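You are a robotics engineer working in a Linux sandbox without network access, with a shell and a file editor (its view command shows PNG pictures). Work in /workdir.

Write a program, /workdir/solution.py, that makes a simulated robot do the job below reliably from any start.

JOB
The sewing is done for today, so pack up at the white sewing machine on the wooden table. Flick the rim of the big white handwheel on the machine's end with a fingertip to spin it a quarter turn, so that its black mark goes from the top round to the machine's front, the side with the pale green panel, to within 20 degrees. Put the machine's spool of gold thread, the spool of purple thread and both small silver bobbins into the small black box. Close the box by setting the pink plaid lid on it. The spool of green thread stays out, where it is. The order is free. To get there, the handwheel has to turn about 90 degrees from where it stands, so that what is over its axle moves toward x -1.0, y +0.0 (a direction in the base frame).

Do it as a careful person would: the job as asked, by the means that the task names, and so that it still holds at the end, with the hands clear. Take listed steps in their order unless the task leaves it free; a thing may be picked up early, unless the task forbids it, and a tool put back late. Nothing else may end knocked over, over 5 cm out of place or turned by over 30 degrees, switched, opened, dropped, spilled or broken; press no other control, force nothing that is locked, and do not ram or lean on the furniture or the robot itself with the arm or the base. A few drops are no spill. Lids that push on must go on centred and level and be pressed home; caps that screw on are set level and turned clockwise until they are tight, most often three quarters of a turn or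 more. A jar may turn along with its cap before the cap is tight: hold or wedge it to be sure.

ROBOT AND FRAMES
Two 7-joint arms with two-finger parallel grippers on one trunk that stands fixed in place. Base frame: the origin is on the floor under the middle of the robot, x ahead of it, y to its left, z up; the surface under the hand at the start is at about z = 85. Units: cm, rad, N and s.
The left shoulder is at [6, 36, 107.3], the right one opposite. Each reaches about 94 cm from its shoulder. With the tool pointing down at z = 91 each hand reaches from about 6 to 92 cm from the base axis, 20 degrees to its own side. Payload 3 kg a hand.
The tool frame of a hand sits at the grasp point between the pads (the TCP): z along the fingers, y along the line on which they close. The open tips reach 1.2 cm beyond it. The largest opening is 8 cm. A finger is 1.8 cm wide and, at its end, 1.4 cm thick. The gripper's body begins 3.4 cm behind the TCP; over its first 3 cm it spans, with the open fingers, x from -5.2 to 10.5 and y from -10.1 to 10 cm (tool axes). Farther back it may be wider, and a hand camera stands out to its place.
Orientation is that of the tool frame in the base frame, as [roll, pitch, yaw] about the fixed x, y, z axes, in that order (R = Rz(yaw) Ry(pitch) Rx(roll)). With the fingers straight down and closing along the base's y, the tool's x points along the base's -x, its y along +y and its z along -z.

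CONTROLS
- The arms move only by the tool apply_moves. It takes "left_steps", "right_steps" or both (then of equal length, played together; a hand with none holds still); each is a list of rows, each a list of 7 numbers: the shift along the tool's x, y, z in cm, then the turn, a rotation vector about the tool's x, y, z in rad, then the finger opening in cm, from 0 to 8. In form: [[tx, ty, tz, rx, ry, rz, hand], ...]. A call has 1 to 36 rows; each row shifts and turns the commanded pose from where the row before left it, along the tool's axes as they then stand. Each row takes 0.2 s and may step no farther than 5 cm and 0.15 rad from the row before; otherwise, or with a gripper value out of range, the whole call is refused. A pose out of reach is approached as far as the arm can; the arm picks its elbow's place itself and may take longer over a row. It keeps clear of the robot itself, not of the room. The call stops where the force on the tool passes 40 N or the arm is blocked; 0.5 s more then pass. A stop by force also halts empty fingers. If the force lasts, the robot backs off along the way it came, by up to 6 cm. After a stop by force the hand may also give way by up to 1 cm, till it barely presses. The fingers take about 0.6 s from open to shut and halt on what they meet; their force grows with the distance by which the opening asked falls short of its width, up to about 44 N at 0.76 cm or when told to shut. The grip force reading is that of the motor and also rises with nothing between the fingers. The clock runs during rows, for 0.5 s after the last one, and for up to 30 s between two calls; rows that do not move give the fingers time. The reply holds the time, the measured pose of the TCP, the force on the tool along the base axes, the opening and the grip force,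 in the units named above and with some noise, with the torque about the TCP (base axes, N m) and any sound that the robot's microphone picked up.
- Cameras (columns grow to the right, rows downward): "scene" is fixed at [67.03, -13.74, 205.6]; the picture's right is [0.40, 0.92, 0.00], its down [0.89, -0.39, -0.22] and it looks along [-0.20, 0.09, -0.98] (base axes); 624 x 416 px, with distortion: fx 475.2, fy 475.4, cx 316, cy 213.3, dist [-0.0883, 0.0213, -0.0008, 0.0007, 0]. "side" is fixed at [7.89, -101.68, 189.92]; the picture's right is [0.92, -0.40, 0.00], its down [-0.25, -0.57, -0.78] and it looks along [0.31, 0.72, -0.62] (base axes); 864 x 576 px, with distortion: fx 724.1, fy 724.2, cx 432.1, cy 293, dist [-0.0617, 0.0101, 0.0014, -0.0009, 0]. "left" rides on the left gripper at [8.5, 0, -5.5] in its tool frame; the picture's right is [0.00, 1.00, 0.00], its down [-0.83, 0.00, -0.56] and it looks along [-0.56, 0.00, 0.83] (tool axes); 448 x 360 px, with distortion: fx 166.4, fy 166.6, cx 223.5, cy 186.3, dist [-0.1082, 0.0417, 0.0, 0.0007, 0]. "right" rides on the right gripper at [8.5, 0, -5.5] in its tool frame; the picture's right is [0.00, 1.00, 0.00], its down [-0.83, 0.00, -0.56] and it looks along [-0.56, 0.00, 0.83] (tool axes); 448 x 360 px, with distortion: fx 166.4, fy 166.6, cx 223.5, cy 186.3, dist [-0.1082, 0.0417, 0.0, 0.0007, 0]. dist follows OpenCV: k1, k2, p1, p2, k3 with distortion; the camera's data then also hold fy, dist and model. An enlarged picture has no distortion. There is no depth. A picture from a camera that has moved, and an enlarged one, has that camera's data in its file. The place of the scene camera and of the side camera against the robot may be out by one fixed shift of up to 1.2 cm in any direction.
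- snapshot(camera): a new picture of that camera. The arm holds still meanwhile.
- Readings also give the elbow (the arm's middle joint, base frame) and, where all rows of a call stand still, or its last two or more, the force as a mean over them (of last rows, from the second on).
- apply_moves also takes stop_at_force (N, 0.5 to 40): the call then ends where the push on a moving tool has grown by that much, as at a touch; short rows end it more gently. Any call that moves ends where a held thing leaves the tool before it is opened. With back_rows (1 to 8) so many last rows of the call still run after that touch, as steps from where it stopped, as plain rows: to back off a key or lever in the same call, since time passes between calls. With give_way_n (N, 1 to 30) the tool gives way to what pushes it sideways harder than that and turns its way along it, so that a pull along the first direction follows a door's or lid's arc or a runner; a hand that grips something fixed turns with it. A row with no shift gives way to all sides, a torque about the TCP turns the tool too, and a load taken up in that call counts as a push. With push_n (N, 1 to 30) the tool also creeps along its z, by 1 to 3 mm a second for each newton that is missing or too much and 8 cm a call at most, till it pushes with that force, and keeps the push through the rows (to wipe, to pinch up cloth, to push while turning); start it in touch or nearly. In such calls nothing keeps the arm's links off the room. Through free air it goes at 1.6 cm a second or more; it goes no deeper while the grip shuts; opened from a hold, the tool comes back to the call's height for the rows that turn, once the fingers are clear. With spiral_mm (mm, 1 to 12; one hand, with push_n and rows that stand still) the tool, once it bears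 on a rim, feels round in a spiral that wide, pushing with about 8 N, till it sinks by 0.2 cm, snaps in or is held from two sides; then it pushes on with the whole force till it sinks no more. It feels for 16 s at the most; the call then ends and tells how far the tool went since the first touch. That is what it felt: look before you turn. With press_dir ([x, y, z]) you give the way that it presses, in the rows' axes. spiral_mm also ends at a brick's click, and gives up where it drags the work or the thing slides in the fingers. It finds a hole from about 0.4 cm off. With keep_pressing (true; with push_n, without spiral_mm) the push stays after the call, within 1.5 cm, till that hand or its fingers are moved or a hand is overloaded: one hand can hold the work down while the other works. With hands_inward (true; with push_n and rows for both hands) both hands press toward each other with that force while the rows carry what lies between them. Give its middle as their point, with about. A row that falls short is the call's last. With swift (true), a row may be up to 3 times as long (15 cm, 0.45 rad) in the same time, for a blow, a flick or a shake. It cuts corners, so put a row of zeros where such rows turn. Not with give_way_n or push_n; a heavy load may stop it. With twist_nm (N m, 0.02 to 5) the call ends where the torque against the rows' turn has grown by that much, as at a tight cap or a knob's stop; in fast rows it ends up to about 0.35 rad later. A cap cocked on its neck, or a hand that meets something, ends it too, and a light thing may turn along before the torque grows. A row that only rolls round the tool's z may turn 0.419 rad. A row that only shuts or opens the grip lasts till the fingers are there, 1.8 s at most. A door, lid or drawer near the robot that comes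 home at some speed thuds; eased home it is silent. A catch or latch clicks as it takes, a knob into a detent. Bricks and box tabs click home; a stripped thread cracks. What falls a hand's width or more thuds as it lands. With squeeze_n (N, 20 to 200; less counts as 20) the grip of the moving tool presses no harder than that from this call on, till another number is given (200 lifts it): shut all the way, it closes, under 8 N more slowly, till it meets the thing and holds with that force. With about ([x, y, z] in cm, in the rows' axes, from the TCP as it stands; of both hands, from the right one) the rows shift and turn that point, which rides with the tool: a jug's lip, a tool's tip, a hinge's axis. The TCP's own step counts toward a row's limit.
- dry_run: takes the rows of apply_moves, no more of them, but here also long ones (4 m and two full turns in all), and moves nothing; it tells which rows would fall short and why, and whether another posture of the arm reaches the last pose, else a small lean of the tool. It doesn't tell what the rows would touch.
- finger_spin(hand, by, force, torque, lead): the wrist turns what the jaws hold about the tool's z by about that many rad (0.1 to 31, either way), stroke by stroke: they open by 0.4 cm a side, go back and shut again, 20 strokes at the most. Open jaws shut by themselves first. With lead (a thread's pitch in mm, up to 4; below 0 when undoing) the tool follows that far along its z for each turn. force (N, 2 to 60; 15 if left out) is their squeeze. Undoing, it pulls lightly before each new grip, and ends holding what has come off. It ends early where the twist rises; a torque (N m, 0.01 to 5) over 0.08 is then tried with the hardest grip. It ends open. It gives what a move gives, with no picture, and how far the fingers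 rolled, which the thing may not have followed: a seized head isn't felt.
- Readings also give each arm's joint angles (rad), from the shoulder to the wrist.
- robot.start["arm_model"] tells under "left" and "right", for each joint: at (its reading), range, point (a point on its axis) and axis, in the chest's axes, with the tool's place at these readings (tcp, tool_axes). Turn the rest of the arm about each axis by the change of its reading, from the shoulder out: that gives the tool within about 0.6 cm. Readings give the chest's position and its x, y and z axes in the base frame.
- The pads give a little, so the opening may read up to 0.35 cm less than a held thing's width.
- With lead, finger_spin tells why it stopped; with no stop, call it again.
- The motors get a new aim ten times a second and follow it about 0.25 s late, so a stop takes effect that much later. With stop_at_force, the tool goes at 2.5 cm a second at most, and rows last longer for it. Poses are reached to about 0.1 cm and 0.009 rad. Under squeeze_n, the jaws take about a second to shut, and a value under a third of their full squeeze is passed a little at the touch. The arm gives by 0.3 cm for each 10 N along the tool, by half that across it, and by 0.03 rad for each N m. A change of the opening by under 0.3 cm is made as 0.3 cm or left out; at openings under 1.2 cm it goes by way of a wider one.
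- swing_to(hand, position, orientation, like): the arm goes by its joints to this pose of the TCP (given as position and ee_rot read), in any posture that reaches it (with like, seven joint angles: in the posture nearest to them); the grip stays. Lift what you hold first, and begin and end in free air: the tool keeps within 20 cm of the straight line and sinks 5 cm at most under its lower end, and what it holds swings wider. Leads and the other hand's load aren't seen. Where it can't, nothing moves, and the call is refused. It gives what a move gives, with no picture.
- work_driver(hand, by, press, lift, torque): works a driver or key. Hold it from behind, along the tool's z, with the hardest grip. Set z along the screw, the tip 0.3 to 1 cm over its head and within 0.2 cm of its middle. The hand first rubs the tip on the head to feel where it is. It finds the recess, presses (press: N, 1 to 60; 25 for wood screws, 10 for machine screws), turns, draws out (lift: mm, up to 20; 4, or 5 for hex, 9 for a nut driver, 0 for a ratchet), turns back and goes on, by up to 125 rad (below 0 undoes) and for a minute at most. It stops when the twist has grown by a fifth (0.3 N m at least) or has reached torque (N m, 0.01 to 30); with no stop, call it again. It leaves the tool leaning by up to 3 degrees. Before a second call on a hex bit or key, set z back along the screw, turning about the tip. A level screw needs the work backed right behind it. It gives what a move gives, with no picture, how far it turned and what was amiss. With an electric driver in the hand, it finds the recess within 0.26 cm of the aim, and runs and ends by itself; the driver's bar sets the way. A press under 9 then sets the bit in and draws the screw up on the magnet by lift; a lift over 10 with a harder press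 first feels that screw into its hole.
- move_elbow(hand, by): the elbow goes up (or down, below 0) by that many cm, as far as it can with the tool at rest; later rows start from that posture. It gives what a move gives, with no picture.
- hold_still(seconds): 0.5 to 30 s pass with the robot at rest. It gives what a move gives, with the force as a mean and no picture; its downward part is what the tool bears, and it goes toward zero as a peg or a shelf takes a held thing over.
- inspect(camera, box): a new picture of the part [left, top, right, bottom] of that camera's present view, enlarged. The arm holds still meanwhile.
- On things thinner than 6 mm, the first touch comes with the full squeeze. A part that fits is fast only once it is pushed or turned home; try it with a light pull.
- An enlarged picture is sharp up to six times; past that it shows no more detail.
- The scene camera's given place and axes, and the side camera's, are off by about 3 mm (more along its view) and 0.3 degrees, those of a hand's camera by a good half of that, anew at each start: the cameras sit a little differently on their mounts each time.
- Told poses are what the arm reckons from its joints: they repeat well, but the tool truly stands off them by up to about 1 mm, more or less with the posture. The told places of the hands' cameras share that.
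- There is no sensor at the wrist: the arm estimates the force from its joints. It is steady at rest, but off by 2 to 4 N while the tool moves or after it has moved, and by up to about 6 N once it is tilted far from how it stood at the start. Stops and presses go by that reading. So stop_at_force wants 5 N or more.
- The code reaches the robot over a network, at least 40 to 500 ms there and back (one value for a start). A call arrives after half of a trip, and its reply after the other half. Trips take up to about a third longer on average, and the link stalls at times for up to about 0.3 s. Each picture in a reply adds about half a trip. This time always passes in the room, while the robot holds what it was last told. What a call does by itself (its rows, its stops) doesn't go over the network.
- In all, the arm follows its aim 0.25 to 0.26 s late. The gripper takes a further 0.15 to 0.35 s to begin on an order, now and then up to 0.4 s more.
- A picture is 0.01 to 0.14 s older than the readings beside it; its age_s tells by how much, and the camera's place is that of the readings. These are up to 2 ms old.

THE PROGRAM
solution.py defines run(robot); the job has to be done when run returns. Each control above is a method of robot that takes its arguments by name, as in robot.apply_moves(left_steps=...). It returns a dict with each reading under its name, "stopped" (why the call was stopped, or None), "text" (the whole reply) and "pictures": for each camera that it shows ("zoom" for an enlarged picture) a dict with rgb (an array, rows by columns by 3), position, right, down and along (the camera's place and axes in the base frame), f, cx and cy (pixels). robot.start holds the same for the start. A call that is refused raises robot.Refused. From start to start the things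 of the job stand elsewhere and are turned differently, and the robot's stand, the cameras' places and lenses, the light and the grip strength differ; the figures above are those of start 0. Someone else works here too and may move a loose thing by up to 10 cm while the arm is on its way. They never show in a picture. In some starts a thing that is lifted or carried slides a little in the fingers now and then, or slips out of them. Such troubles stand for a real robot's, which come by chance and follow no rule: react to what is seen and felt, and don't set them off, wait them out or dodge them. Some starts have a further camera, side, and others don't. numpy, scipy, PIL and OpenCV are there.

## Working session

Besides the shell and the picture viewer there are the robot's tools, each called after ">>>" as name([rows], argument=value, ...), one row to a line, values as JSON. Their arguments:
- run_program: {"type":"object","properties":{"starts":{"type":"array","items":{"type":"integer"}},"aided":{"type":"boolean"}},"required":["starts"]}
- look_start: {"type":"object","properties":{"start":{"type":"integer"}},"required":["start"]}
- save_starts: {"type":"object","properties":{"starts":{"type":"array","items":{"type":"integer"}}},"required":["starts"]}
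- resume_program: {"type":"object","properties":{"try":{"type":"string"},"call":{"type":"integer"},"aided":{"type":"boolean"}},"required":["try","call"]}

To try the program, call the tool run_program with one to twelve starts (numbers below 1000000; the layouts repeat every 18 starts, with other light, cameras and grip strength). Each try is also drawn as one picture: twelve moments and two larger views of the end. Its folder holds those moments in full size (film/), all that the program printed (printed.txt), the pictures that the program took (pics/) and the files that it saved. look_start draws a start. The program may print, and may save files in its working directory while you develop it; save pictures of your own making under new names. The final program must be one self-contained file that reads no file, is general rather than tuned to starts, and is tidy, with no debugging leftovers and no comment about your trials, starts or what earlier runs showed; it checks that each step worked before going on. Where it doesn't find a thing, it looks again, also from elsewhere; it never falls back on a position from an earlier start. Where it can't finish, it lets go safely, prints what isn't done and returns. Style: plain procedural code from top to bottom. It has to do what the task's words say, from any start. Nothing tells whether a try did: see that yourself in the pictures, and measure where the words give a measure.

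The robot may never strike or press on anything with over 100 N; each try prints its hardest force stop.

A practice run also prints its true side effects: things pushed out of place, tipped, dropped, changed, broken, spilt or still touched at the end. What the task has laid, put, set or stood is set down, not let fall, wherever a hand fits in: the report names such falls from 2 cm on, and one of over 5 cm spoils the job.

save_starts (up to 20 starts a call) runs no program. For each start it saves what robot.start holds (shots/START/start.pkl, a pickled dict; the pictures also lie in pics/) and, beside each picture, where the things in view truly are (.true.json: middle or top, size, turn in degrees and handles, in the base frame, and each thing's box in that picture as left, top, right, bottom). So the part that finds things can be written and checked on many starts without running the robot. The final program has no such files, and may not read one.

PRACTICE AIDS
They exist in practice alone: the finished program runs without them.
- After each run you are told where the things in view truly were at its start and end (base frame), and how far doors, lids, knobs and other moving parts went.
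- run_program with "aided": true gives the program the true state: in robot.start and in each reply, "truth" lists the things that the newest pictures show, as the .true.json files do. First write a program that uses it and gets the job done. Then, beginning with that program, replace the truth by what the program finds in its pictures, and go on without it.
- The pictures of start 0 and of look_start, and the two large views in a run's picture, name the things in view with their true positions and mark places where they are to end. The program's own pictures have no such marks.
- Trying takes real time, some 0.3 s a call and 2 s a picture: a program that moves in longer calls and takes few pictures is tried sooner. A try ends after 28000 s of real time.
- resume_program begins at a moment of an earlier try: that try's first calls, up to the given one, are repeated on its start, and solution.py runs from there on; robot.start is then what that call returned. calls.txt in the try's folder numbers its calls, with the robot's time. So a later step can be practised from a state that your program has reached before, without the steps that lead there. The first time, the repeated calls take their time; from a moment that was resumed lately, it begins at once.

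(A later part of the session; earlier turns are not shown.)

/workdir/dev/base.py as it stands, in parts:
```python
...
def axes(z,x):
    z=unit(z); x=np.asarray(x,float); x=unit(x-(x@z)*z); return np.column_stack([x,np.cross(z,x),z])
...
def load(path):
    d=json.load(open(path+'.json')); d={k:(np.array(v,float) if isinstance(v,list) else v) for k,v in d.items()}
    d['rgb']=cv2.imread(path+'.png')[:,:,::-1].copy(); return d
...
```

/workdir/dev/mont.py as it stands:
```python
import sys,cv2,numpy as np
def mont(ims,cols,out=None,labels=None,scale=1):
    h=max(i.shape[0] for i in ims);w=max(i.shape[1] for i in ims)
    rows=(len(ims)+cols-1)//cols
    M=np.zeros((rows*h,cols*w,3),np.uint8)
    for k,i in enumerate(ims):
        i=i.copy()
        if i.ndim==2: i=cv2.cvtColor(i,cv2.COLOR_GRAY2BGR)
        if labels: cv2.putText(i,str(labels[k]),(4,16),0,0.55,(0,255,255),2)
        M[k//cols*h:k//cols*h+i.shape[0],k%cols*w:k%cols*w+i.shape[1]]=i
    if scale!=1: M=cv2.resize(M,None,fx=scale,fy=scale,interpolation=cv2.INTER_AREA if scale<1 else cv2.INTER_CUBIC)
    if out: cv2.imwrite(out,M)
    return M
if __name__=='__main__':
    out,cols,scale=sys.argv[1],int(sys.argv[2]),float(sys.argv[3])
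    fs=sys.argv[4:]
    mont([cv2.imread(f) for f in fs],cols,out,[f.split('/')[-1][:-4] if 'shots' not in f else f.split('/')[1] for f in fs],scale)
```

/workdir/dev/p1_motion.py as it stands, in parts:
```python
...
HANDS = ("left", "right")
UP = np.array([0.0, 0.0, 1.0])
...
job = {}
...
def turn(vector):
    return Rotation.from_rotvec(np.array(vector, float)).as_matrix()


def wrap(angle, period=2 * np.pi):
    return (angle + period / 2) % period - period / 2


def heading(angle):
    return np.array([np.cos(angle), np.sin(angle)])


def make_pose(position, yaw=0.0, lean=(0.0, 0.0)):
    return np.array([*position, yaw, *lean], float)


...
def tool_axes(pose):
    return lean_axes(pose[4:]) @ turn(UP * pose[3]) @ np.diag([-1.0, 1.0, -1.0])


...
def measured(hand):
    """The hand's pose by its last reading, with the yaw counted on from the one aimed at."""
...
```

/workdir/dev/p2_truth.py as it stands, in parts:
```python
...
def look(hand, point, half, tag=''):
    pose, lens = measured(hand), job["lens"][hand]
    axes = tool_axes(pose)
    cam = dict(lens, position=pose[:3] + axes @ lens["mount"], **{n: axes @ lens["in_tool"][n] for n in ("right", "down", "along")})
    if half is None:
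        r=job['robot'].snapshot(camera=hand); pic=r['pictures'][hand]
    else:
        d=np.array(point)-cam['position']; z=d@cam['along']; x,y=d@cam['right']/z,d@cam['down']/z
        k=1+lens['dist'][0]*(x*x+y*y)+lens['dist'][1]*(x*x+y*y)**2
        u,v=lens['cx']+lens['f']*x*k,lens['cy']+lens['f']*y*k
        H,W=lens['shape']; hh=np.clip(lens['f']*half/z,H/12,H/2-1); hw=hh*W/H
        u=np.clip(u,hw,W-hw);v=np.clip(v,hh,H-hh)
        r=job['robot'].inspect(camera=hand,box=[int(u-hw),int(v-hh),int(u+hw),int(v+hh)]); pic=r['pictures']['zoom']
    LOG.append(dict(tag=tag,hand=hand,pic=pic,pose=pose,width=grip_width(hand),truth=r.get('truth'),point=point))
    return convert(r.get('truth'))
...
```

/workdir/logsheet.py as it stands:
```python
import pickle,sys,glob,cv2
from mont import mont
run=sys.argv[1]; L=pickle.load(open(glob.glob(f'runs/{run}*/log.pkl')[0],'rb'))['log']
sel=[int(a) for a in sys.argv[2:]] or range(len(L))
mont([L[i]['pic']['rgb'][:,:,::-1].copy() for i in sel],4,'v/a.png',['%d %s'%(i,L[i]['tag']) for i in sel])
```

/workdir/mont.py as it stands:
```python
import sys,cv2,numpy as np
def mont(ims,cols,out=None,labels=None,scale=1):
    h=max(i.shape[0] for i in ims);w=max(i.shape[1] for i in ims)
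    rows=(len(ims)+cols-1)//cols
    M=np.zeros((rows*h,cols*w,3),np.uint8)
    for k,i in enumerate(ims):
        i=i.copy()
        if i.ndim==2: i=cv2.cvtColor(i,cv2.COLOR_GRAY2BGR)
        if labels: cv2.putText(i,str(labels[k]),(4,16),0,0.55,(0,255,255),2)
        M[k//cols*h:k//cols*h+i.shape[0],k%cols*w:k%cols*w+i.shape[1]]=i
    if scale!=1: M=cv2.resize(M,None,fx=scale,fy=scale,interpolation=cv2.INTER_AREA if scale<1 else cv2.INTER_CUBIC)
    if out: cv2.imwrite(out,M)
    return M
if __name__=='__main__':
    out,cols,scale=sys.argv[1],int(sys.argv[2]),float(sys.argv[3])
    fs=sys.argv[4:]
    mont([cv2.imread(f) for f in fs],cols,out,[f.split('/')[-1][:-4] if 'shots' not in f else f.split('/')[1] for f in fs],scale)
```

View /workdir/v/a.png

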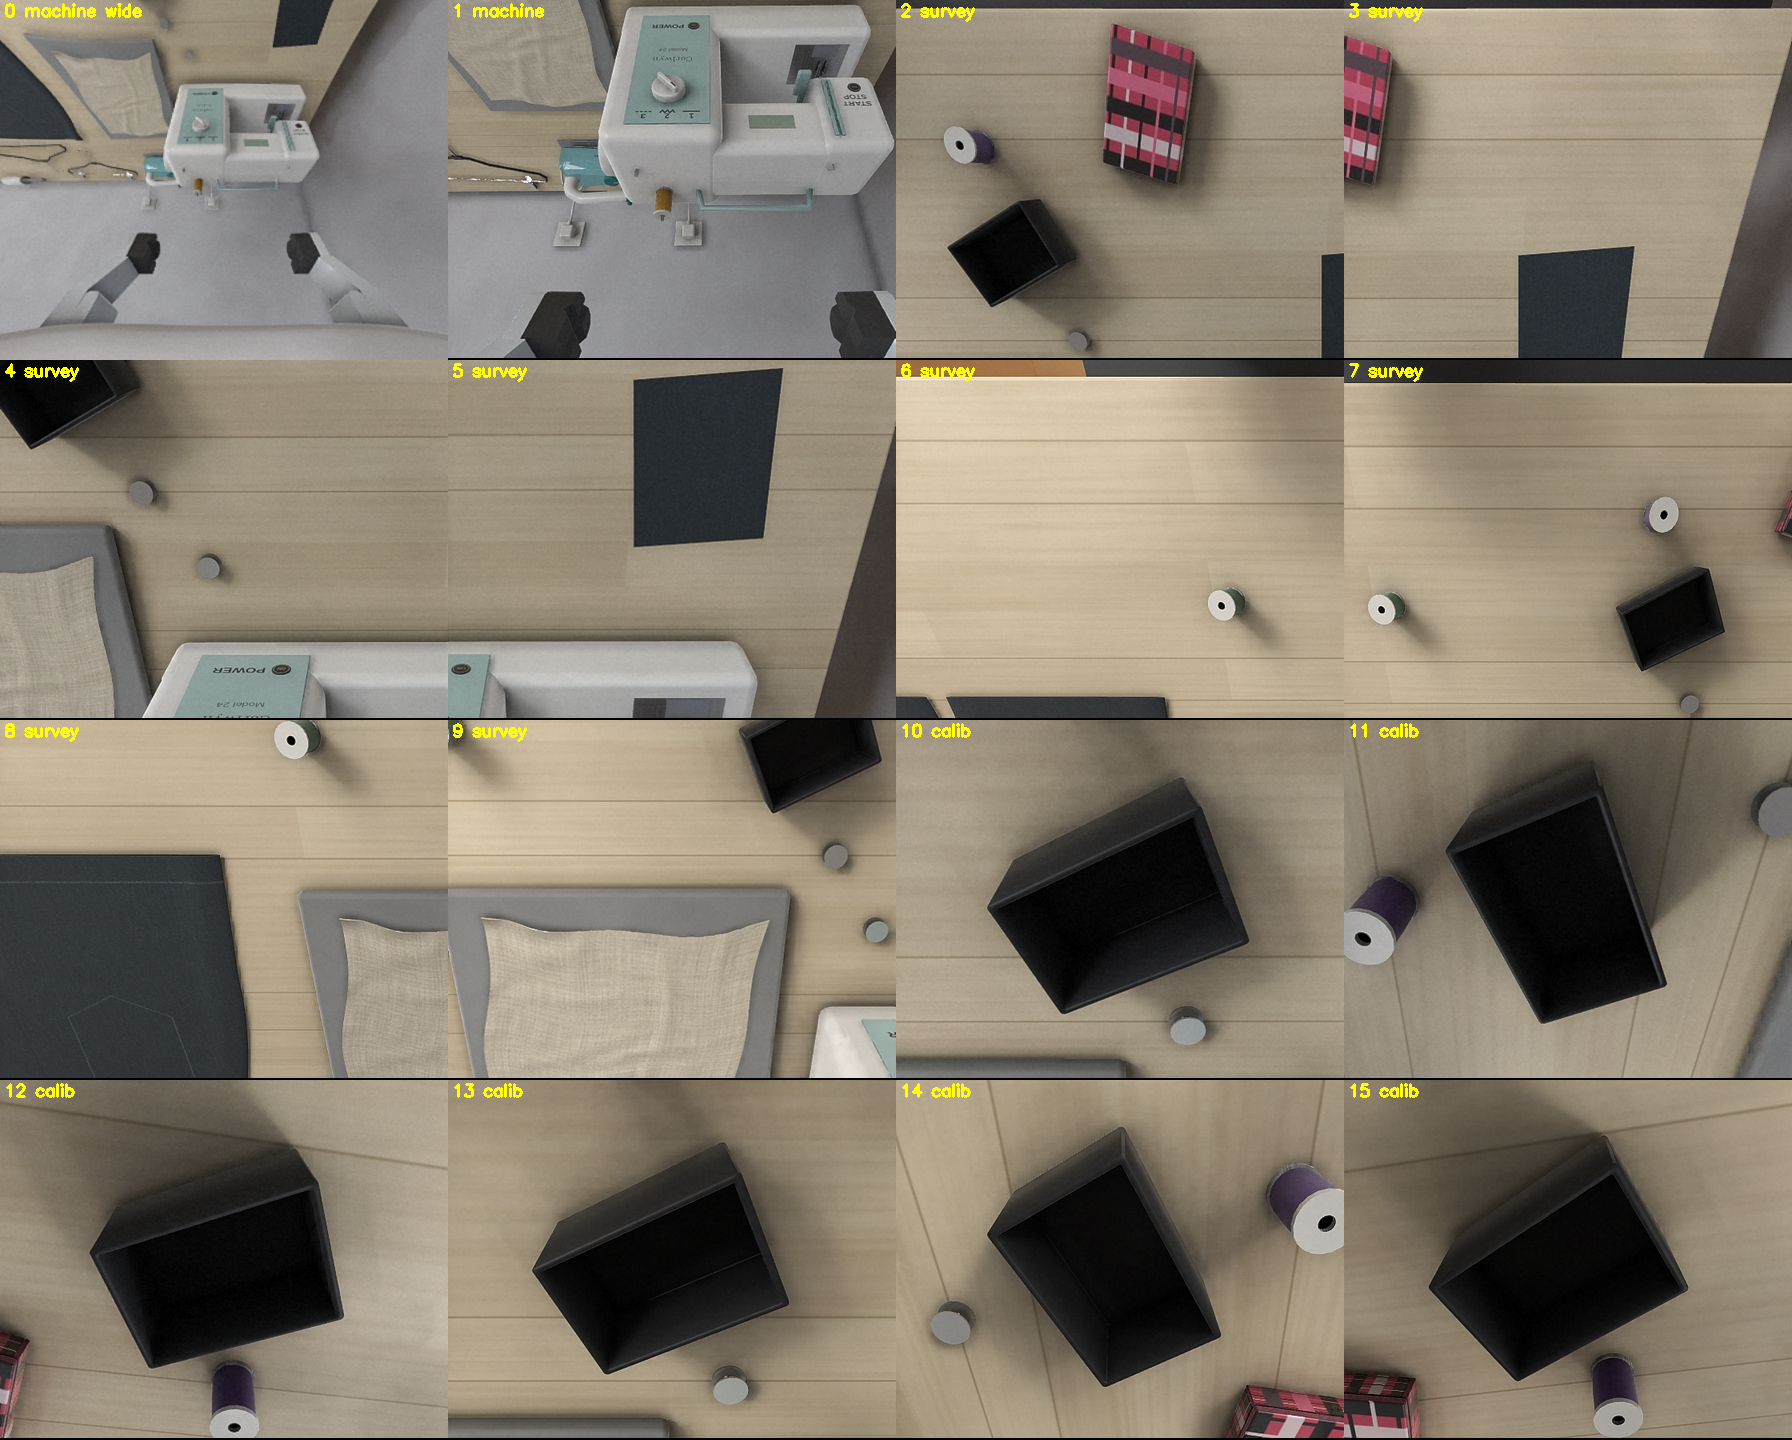

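```bash
cd /workdir && awk 'NR>=30 && NR<=62' runs/019_start22/calls.txt | cut -c1-220; ls runs/019_start22 runs/019_start22/film; python - <<'E'
import pickle
d=pickle.load(open('runs/019_start22/log.pkl','rb'))
for l in d['log'][-5:]: print(l['tag'],l['hand'],l['pose'].round(2),l['width'])
print(d['wheel']); print(d['start']['arm_model'])
E
```

```text
30 49.4 s apply_moves
31 49.8 s inspect
32 58.2 s apply_moves
33 59.8 s apply_moves
34 60.2 s inspect
35 62.0 s apply_moves
36 63.8 s apply_moves
37 65.2 s apply_moves
38 66.9 s apply_moves
39 67.2 s inspect
40 69.6 s apply_moves
41 71.9 s apply_moves
42 73.4 s apply_moves
43 74.8 s apply_moves
44 75.1 s inspect
45 83.8 s apply_moves
46 84.1 s inspect
47 85.7 s apply_moves
48 86.0 s inspect
49 87.3 s apply_moves
50 89.7 s apply_moves
51 92.1 s apply_moves
52 93.3 s apply_moves
53 94.7 s apply_moves
54 95.0 s inspect
55 96.2 s apply_moves
56 97.4 s apply_moves
57 98.5 s apply_moves
58 100.2 s apply_moves
59 101.6 s apply_moves
60 103.6 s apply_moves
61 105.1 s apply_moves
62 106.5 s apply_moves
runs/019_start22:
calls.txt
film
film.png
log.pkl
pics
printed.txt
solution.py

runs/019_start22/film:
00_0s.png
01_22s.png
02_46s.png
03_70s.png
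04_90s.png
05_107s.png
06_128s.png
07_151s.png
08_177s.png
09_208s.png
10_245s.png
11_280s.png
wheel right [ 6.7160e+01 -9.9500e+00  1.1375e+02  1.0000e-02 -0.0000e+00  1.5700e+00] 8.0
wheel right [ 67.2  -10.04 113.62  -0.    -0.     1.57] 8.0
again bobbin right [31.34 25.01 99.09 -0.   -0.    0.  ] 3.35
again bobbin right [31.3  24.98 90.36 -0.   -0.    0.  ] 3.35
held bobbin right [ 3.121e+01  2.489e+01  9.897e+01 -0.000e+00  0.000e+00 -1.000e-02] 1.92
[ 69.    1.9 109. ]
{'left': {'at': [0.42132, -0.2515, 0.15132, 1.40482, 0.04102, 1.98566, 0.58399], 'range': [[-2.86234, 2.86234], [-1.72788, 1.72788], [-2.86234, 2.86234], [0.10472, 3.03687], [-2.86234, 2.86234], [-0.57596, 3.12414], [-3.64774, 2.07694]], 'point': [[6.0, 36.0, 0.0], [6.0, 36.0, 0.0], [-1.18, 39.22, 30.61], [5.52, 34.85, 32.64], [31.88, 17.01, 55.65], [31.88, 17.01, 55.65], [39.21, 12.15, 44.94]], 'axis': [[0.0, 0.0, -1.0], [0.409, 0.9125, 0.0], [0.2271, -0.1018, -0.9685], [0.5376, 0.8424, 0.0375], [-0.7633, 0.5051, -0.4028], [0.5518, 0.834, 0.0], [0.0003, -0.0002, 1.0]], 'slides': [False, False, False, False, False, False, False], 'tcp': [39.21, 12.15, 34.94], 'tool_axes': [[-1.0, 0.0006, 0.0003], [0.0006, 1.0, 0.0002], [-0.0003, 0.0002, -1.0]]}, 'right': {'at': [0.27088, -0.27245, 0.05306, 1.38684, 0.01623, 2.02668, 0.32882], 'range': [[-2.86234, 2.86234], [-1.72788, 1.72788], [-2.86234, 2.86234], [0.10472, 3.03687], [-2.86234, 2.86234], [-0.57596, 3.12414], [-3.64774, 2.07694]], 'point': [[6.0, -36.0, 0.0], [6.0, -36.0, 0.0], [-2.19, -38.28, 30.43], [5.34, -35.73, 32.65], [34.48, -25.64, 56.96], [34.48, -25.64, 56.96], [42.81, -22.79, 46.27]], 'axis': [[0.0, 0.0, 1.0], [-0.2676, 0.9635, 0.0], [-0.2593, -0.072, 0.9631], [-0.3165, 0.9485, -0.0143], [0.8497, 0.2901, 0.4403], [-0.3233, 0.9463, 0.0003],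 [0.0, 0.0003, -1.0]], 'slides': [False, False, False, False, False, False, False], 'tcp': [42.81, -22.79, 36.27], 'tool_axes': [[-1.0, -0.0003, 0.0], [-0.0003, 1.0, 0.0003], [0.0, 0.0003, -1.0]]}}
```

View /workdir/runs/019_start22/film.png

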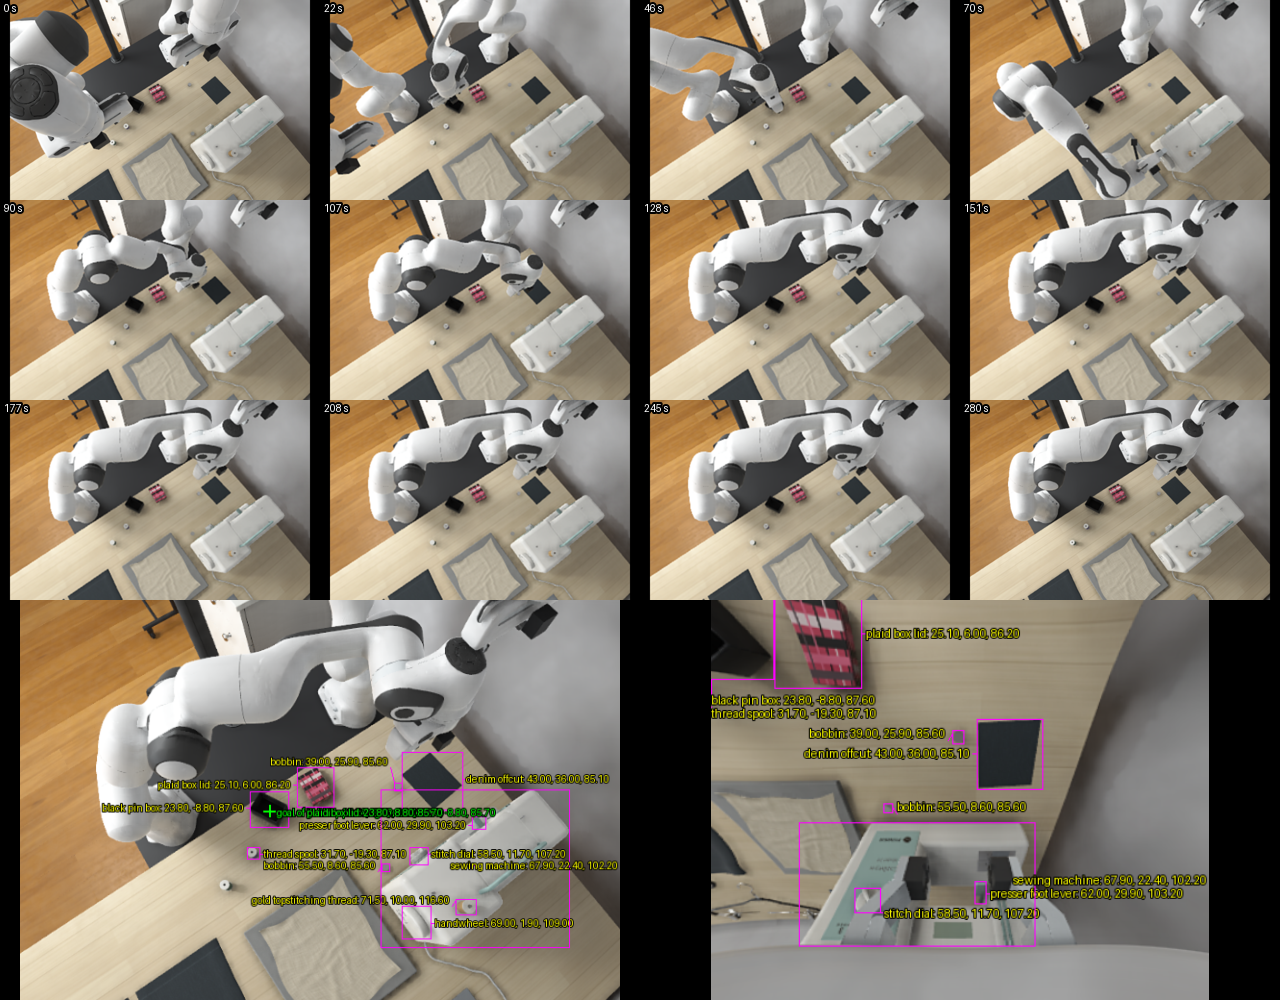

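```bash
cd /workdir && python - <<'E'
import pickle
d=pickle.load(open('runs/019_start23/log.pkl','rb'))
print([(i,l['tag']) for i,l in enumerate(d['log'])][16:])
E
python logsheet.py 019_start23 16 17 18 19 20 21 22 23 24 25 26 27 28 29 30 31
```

```text
[(16, 'wheel'), (17, 'wheel'), (18, 'again bobbin'), (19, 'again bobbin'), (20, 'held bobbin'), (21, 'again box'), (22, 'held bobbin'), (23, 'box near'), (24, 'box near'), (25, 'again box'), (26, 'again bobbin'), (27, 'again bobbin'), (28, 'held bobbin'), (29, 'again bobbin'), (30, 'again bobbin'), (31, 'held bobbin'), (32, 'again box'), (33, 'held bobbin'), (34, 'box near'), (35, 'box near'), (36, 'again box'), (37, 'again box'), (38, 'again box'), (39, 'again gold'), (40, 'again gold'), (41, 'held gold'), (42, 'again gold'), (43, 'again gold'), (44, 'held gold'), (45, 'again box'), (46, 'held gold'), (47, 'box near'), (48, 'box near'), (49, 'again box'), (50, 'again purple'), (51, 'again purple'), (52, 'held purple'), (53, 'again box'), (54, 'held purple'), (55, 'box near'), (56, 'box near'), (57, 'again box'), (58, 'again lid'), (59, 'again lid'), (60, 'again lid'), (61, 'again lid'), (62, 'held lid'), (63, 'again box'), (64, 'held lid'), (65, 'box near'), (66, 'box near'), (67, 'closed')]
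```

View /workdir/v/a.png

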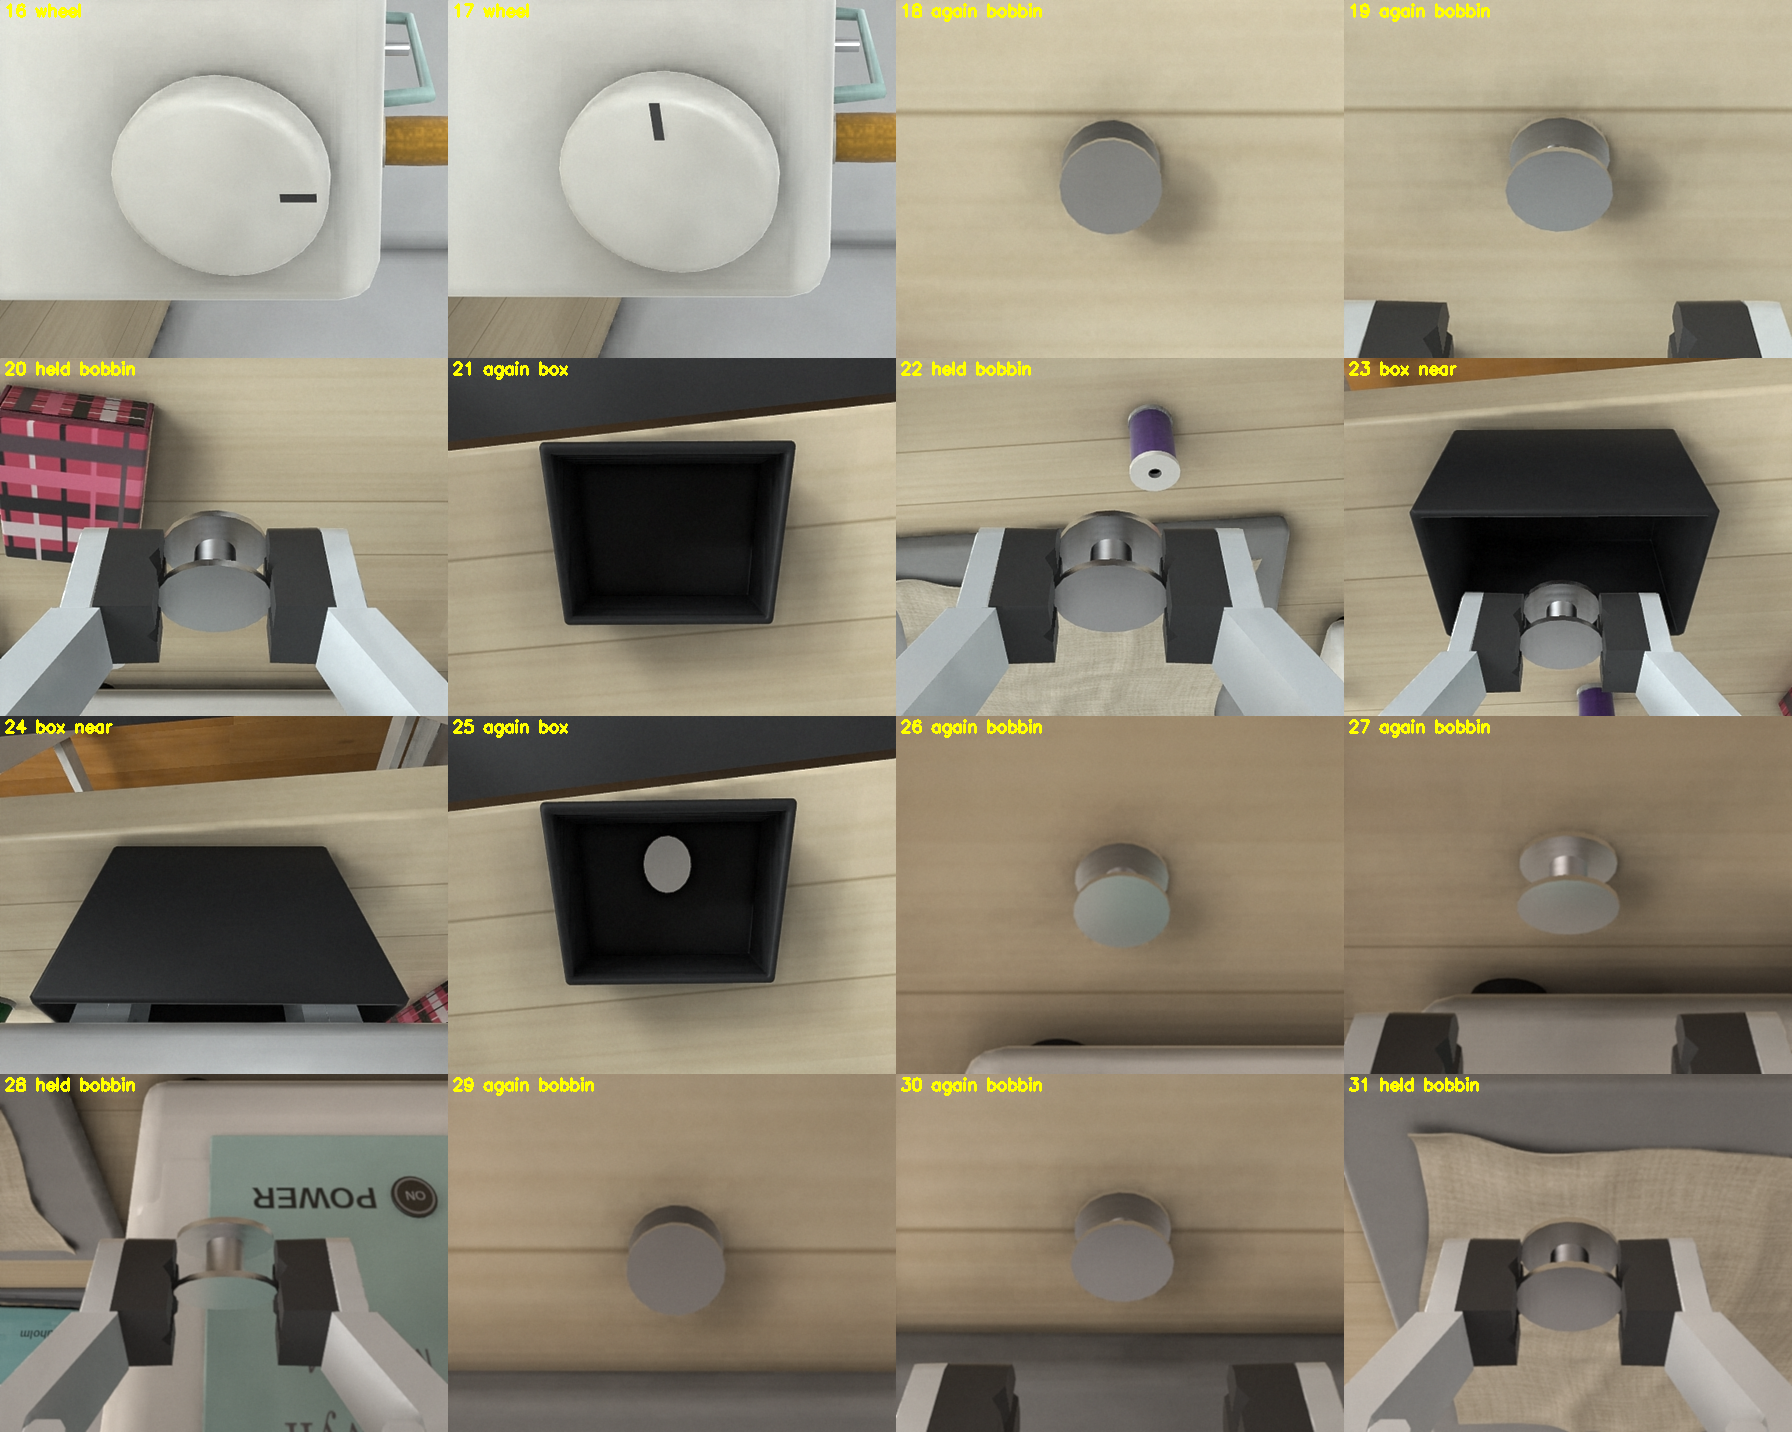

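```bash
cd /workdir && python logsheet.py 019_start23 38 39 40 41 45 47 49 50 51 57 58 59 62 63 65 66 67
```

```text
(no output)
```

View /workdir/v/a.png

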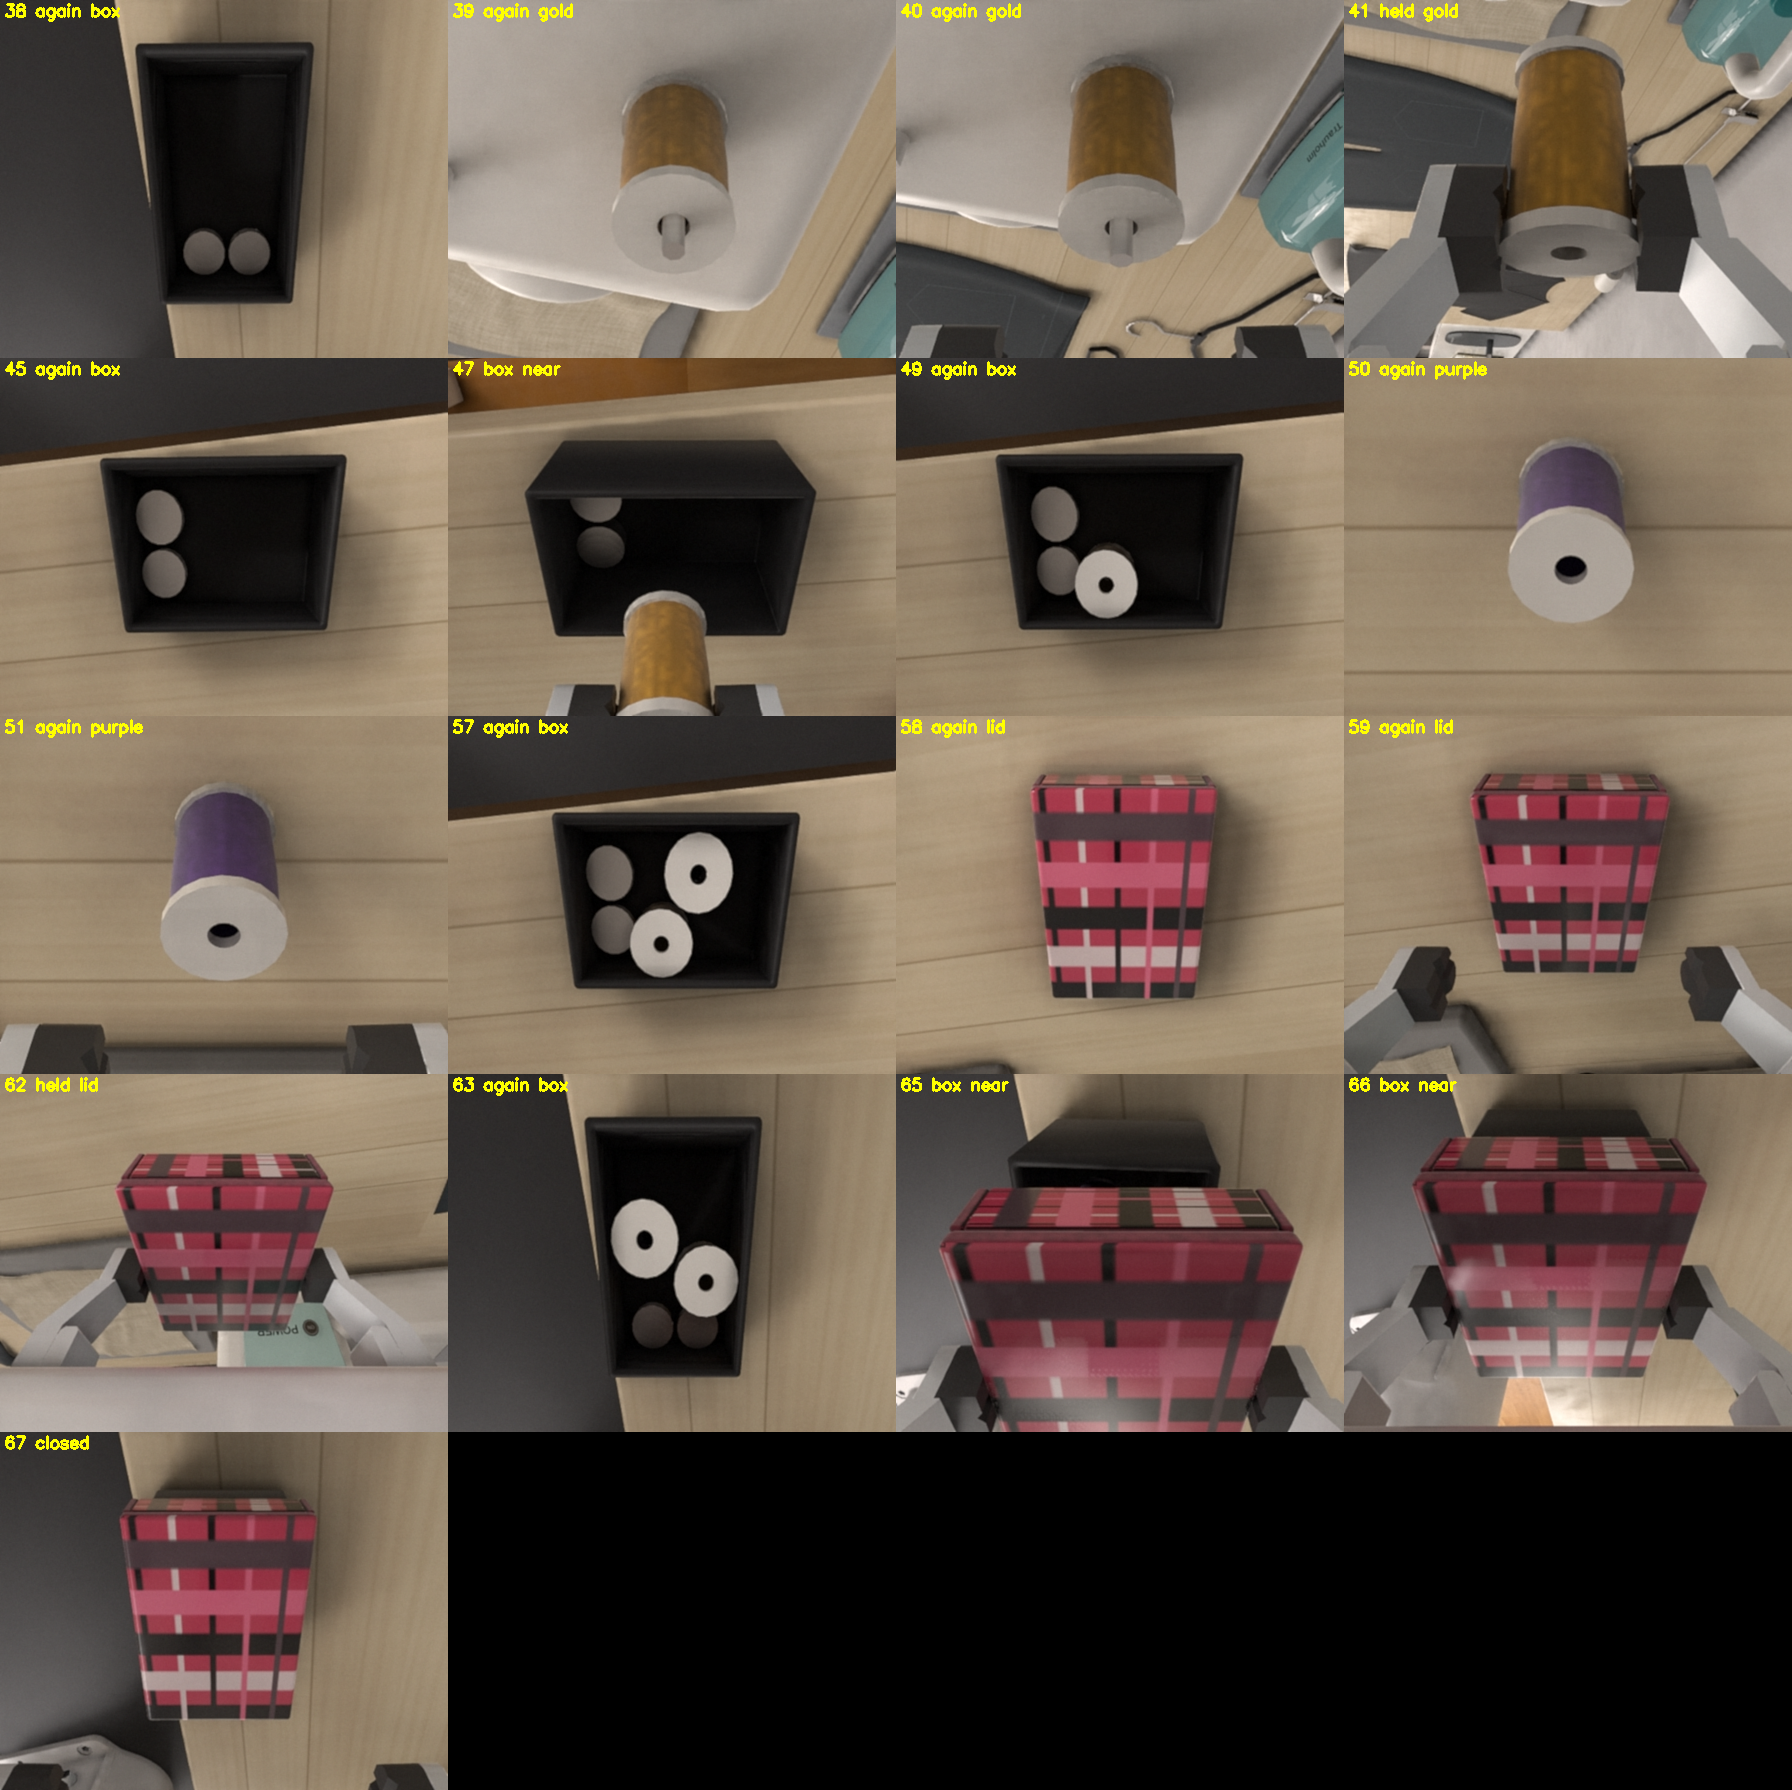

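```bash
cd /workdir && cat > dev/v1_core.py <<'E'


# ---------------------------------------------------------------- pictures

def look(hand, point, half):
    """An enlarged picture from the hand's camera of what lies within about half of the point."""
    lens, pose = job["lens"][hand], measured(hand)
    x, y, depth = lens["axes"] @ (tool_axes(pose).T @ (point - pose[:3]) - lens["mount"])
    depth = max(depth, 3.0)
    spread = min((x * x + y * y) / depth ** 2, 2.0)
    middle = lens["centre"] + lens["f"] * np.array([x, y]) / depth * np.polyval([*lens["dist"][1::-1], 1], spread)
    reach = lens["size"] * np.clip(lens["f"] * half / depth / lens["size"][1], 1 / 12, 0.495)
    middle = np.clip(middle, reach, lens["size"] - reach)
    box = [int(edge) for edge in (*(middle - reach), *(middle + reach))]
    job["reply"] = job["robot"].inspect(camera=hand, box=box)
    return prepared(job["reply"]["pictures"]["zoom"], tool_axes(pose) @ lens["correction"])


def prepared(picture, correction):
    rgb = np.float32(picture["rgb"]) / 255
    return {"rgb": rgb, "lab": cv2.cvtColor(rgb, cv2.COLOR_RGB2Lab) * np.float32([1, 1.5, 1.5]), "edges": {},
            "position": picture["position"] + correction, "f": picture["f"], "centre": [picture["cx"], picture["cy"]],
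            "axes": np.array([picture["right"], picture["down"], picture["along"]])}


def project(picture, points):
    seen = (points - picture["position"]) @ picture["axes"].T
    return picture["centre"] + picture["f"] * seen[..., :2] / np.maximum(seen[..., 2:], 0.1)


def in_view(picture, points, border=4):
    pixels = project(picture, points)
    return ((pixels > border) & (pixels < np.subtract(picture["rgb"].shape[1::-1], border))).all(axis=-1)


def sample(image, pixels):
    return ndimage.map_coordinates(image, [pixels[..., 1], pixels[..., 0]], order=1)


def colours_at(picture, points):
    pixels = project(picture, points)
    return np.stack([sample(picture["rgb"][..., channel], pixels) for channel in range(3)], -1)


def edge_map(picture, blur):
    """The colour edge at each pixel as a complex number: its strength from 0 to 1 and twice its direction."""
    blur = max(1.0, round(blur * 2) / 2)
    if blur not in picture["edges"]:
        image = cv2.GaussianBlur(picture["lab"], (0, 0), blur)
        squares = ((2.5 * blur * (np.gradient(image, axis=1) + 1j * np.gradient(image, axis=0))) ** 2).sum(axis=2)
        contrast = np.sqrt(np.abs(squares)) + 1e-3
        picture["edges"][blur] = squares / contrast / (contrast + 12)
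    return picture["edges"][blur]


# ---------------------------------------------------------------- fitting outlines

def border(half, count):
    """Points round a circle of this radius or a rectangle of these half sides, and the outward normals."""
    if np.isscalar(half):
        normals = np.c_[heading(np.arange(count) * 2 * np.pi / count).T, np.zeros(count)]
        return normals * half, normals
    normals = np.repeat([[1.0, 0, 0], [0, 1, 0], [-1, 0, 0], [0, -1, 0]], count // 4, axis=0)
    along = np.tile(np.linspace(-0.88, 0.88, count // 4), 4)[:, None]
    return (normals + along * np.cross(UP, normals)) * [*half, 0], normals


def outline_scores(picture, shape, places, frames, blur, count):
    """How well the picture's edges follow a shape's outline at each of several places and frames of axes."""
    edges = edge_map(picture, blur * picture["f"] / np.linalg.norm(places - picture["position"], axis=1).mean())
    eyes = ((picture["position"] - places)[:, None] @ frames)
    total = 0
    for half, near, far, weight in shape:
        points, normals = border(half, count)
        facing = ((eyes - points) * normals).sum(axis=-1) > 0
        points = points + np.where(facing, near, near if far is None else far)[..., None] * UP
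        pixels, ahead = [project(picture, places[:, None] + local @ np.swapaxes(frames, 1, 2))
                         for local in (points, points + 0.01 * np.cross(UP, normals))]
        direction = np.exp(2j * np.angle((ahead - pixels) @ [1, 1j]))
        total = total - weight * ((sample(edges, pixels) / direction).real * (facing | (far is not None))).mean(axis=1)
    return total


def fit_outline(picture, shape, place, frame, free, blurs=(0.12, 0.04)):
    """Shift and turn a shape along the free ones of its six axes till it fits. Gives place, frame and score."""
    units = np.diag([1, 1, 1, 0.2, 0.2, 0.2])[list(free)]
    change = np.zeros(len(free))

    def moved(change):
        return place + frame @ (change @ units)[:3], frame @ turn((change @ units)[3:])

    for blur in blurs:
        best = optimize.minimize(
            lambda change: -outline_scores(picture, shape, *[part[None] for part in moved(change)], blur, 64)[0],
            change, method="Nelder-Mead",
            options={"initial_simplex": change + blur * np.eye(len(free) + 1, len(free), -1), "xatol": blur / 8, "fatol": 1})
        change = best.x
    return *moved(change), -best.fun
E
cat > dev/h.py <<'E'
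import pickle,glob,sys,time,os
import numpy as np
np.set_printoptions(suppress=True,precision=2,linewidth=200)
G=globals()
for f in ['p1_motion.py','v1_core.py']+(['v2_find.py'] if os.path.exists('/workdir/dev/v2_find.py') else []): exec(compile(open('/workdir/dev/'+f).read(),f,'exec'),G)
NAMES={'black pin box':'box','plaid box lid':'lid','bobbin':'bobbin','gold topstitching thread':'spool','thread spool':'spool','handwheel':'wheel'}
def runs(pat='*'):
    for f in sorted(glob.glob(f'/workdir/runs/{pat}/log.pkl')):
        d=pickle.load(open(f,'rb')); d['name']=f.split('/')[-2]; job['wheel']=np.array(d['wheel']); yield d
def truth(l,kind=None):
    out=[]
    for t in l['truth'] or []:
        if t['name'] in NAMES and kind in (None,NAMES[t['name']]):
            out.append(dict(kind=NAMES[t['name']],name=t['name'],at=np.array([*t['centre'][:2],t['foot_top_z'][0]]),centre=np.array(t['centre']),yaw=np.radians(t['yaw']),tilt=t['tilt'],raw=t))
    return out
def draw(pic,shape,place,frame,im=None,col=(0,255,0)):
    if im is None: im=(pic['rgb'][:,:,::-1]*255).astype(np.uint8).copy()
    eye=(pic['position']-place)@frame
    for half,near,far,w in shape:
        p,n=border(half,48); facing=((eye-p)*n).sum(-1)>0
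        p=p+np.where(facing,near,near if far is None else far)[:,None]*UP
        for q in project(pic,place+p@frame.T)[facing|(far is not None)]: cv2.circle(im,(int(q[0]*16),int(q[1]*16)),12,col,-1,cv2.LINE_AA,4)
    return im
sys.path.insert(0,'/workdir')
from mont import mont
E
cat > /tmp/t1.py <<'E'
exec(open('/workdir/dev/h.py').read())
BOX=[((4.4,3.0),0,5.2,1)]
first=True
for d in runs('01[49]*'):
    if first: print([t for t in d['log'][10]['truth'] if 'box' in t['name']][0]); first=False
    for h in HANDS:
        E=[];t0=time.time()
        for l in d['log']:
            if l['hand']==h and l['tag'] in('calib','again box'):
                pic=prepared(l['pic'],np.zeros(3)); t=truth(l,'box')[0]
                p,F,s=fit_outline(pic,BOX,t['at'],turn(UP*t['yaw']),(0,1,2,5),(0.2,0.1,0.04))
                E.append([*(tool_axes(l['pose']).T@(p-t['at'])),np.degrees(wrap(np.arctan2(F[1,0],F[0,0])-t['yaw'])),s,l['tag']=='calib'])
        E=np.array(E); c=E[:,5]>0
        print(d['name'],h[0],d['lens'][h]['mount'],'calib',E[c,:5].mean(0),E[c,:3].std(0),'view',*( (E[~c,:5].mean(0),E[~c,:3].std(0)) if (~c).any() else ()),'%.2fs'%((time.time()-t0)/len(E)))
E
python /tmp/t1.py
```

```text
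{'name': 'black pin box', 'centre': [42.0, -4.6, 87.6], 'size': [8.8, 6.0, 5.2], 'yaw': 167.0, 'tilt': 0, 'foot_top_z': [85.0, 90.2]}
014_start10 l [ 8.52  0.05 -5.42] calib [ 0.21  0.    0.05 -0.03  0.59] [0.08 0.02 0.07] view [0.19 0.   0.11 0.08 0.68] [0.06 0.04 0.02] 0.27s
014_start10 r [ 8.39 -0.04 -5.41] calib [ 0.33  0.04  0.09 -0.89  0.63] [0.14 0.12 0.03] view 0.18s
014_start17 l [ 8.47 -0.08 -5.37] calib [-0.26 -0.02  0.4   0.25  0.61] [0.03 0.12 0.04] view [-0.28 -0.04  0.39  0.08  0.68] [0.06 0.05 0.02] 0.30s
014_start17 r [ 8.75  0.03 -5.32] calib [0.27 0.03 0.37 0.41 0.58] [0.06 0.05 0.02] view [ 0.33 -0.02  0.35  0.34  0.63] [0.1  0.03 0.  ] 0.28s
014_start2 l [ 8.43 -0.01 -5.38] calib [-0.03  0.16  0.59  0.35  0.54] [0.17 0.06 0.35] view [0.16 0.23 0.31 0.39 0.55] [0.05 0.06 0.02] 0.16s
014_start2 r [ 8.58 -0.07 -5.37] calib [-0.21  0.04  0.61  0.75  0.59] [0.02 0.1  0.08] view [-0.16  0.07  0.64  0.77  0.55] [0.01 0.01 0.01] 0.15s
014_start6 l [ 8.47  0.06 -5.43] calib [-0.59  0.21  0.58 -0.41  0.53] [0.12 0.03 0.11] view [-0.54  0.23  0.52 -0.23  0.66] [0.01 0.03 0.03] 0.17s
014_start6 r [ 8.46 -0.11 -5.42] calib [ 0.15 -0.08 -0.08  0.09  0.56] [0.06 0.08 0.05] view [ 0.25 -0.17 -0.11  0.13  0.66] [0.01 0.04 0.01] 0.14s
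019_start21 l [ 8.44 -0.06 -5.36] calib [ 0.26 -0.01  0.02  0.26  0.58] [0.1  0.04 0.02] view [ 0.25 -0.03  0.   -0.12  0.67] [0.04 0.03 0.01] 0.24s
019_start21 r [ 8.65 -0.1  -5.38] calib [-0.26 -0.25  0.38  0.24  0.6 ] [0.14 0.09 0.05] view [-0.27 -0.13  0.34  0.07  0.69] [0. 0. 0.] 0.25s
019_start22 l [ 8.45 -0.   -5.42] calib [-0.04  0.1   0.16 -0.21  0.55] [0.1  0.04 0.05] view 0.25s
019_start22 r [ 8.58 -0.07 -5.4 ] calib [-0.21 -0.04  0.61 -0.29  0.52] [0.29 0.09 0.27] view 0.23s
019_start23 l [ 8.48  0.07 -5.41] calib [-0.1  -0.11  0.35  0.33  0.54] [0.04 0.06 0.01] view [-0.08 -0.07  0.32  0.11  0.62] [0.03 0.02 0.02] 0.13s
019_start23 r [ 8.45 -0.13 -5.38] calib [ 0.28 -0.15 -0.09  0.35  0.59] [0.08 0.08 0.03] view [ 0.21 -0.2  -0.17 -0.14  0.7 ] [0. 0. 0.] 0.13s
019_start24 l [ 8.53 -0.05 -5.42] calib [-0.31 -0.14  0.45  0.35  0.51] [0.22 0.04 0.26] view [-0.06 -0.16  0.17  0.43  0.64] [0.03 0.01 0.01] 0.15s
019_start24 r [ 8.56  0.13 -5.39] calib [-0.25  0.08  0.26  0.59  0.6 ] [0.12 0.11 0.07] view [-0.2   0.17  0.18  0.47  0.7 ] [0.   0.02 0.  ] 0.21s
019_start26 l [ 8.57 -0.06 -5.39] calib [ 0.09 -0.18  0.25 -0.06  0.57] [0.1  0.   0.06] view [ 0.1  -0.15  0.27 -0.09  0.64] [0.03 0.02 0.02] 0.16s
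019_start26 r [ 8.52  0.16 -5.39] calib [-0.07 -0.19  0.11  0.1   0.61] [0.09 0.17 0.02] view [ 0.04 -0.03  0.09 -0.16  0.65] [0.11 0.1  0.03] 0.17s
019_start31 l [ 8.49 -0.08 -5.39] calib [ 0.02  0.04  0.06 -0.49  0.53] [0.17 0.1  0.23] view [0.02 0.03 0.06 0.3  0.72] [0.06 0.11 0.02] 0.19s
019_start31 r [ 8.65  0.04 -5.42] calib [-0.26  0.1   0.6  -0.91  0.55] [0.22 0.06 0.22] view [ 0.24  0.11 -0.11 -0.3   0.59] [0.29 0.06 0.58] 0.25s
```

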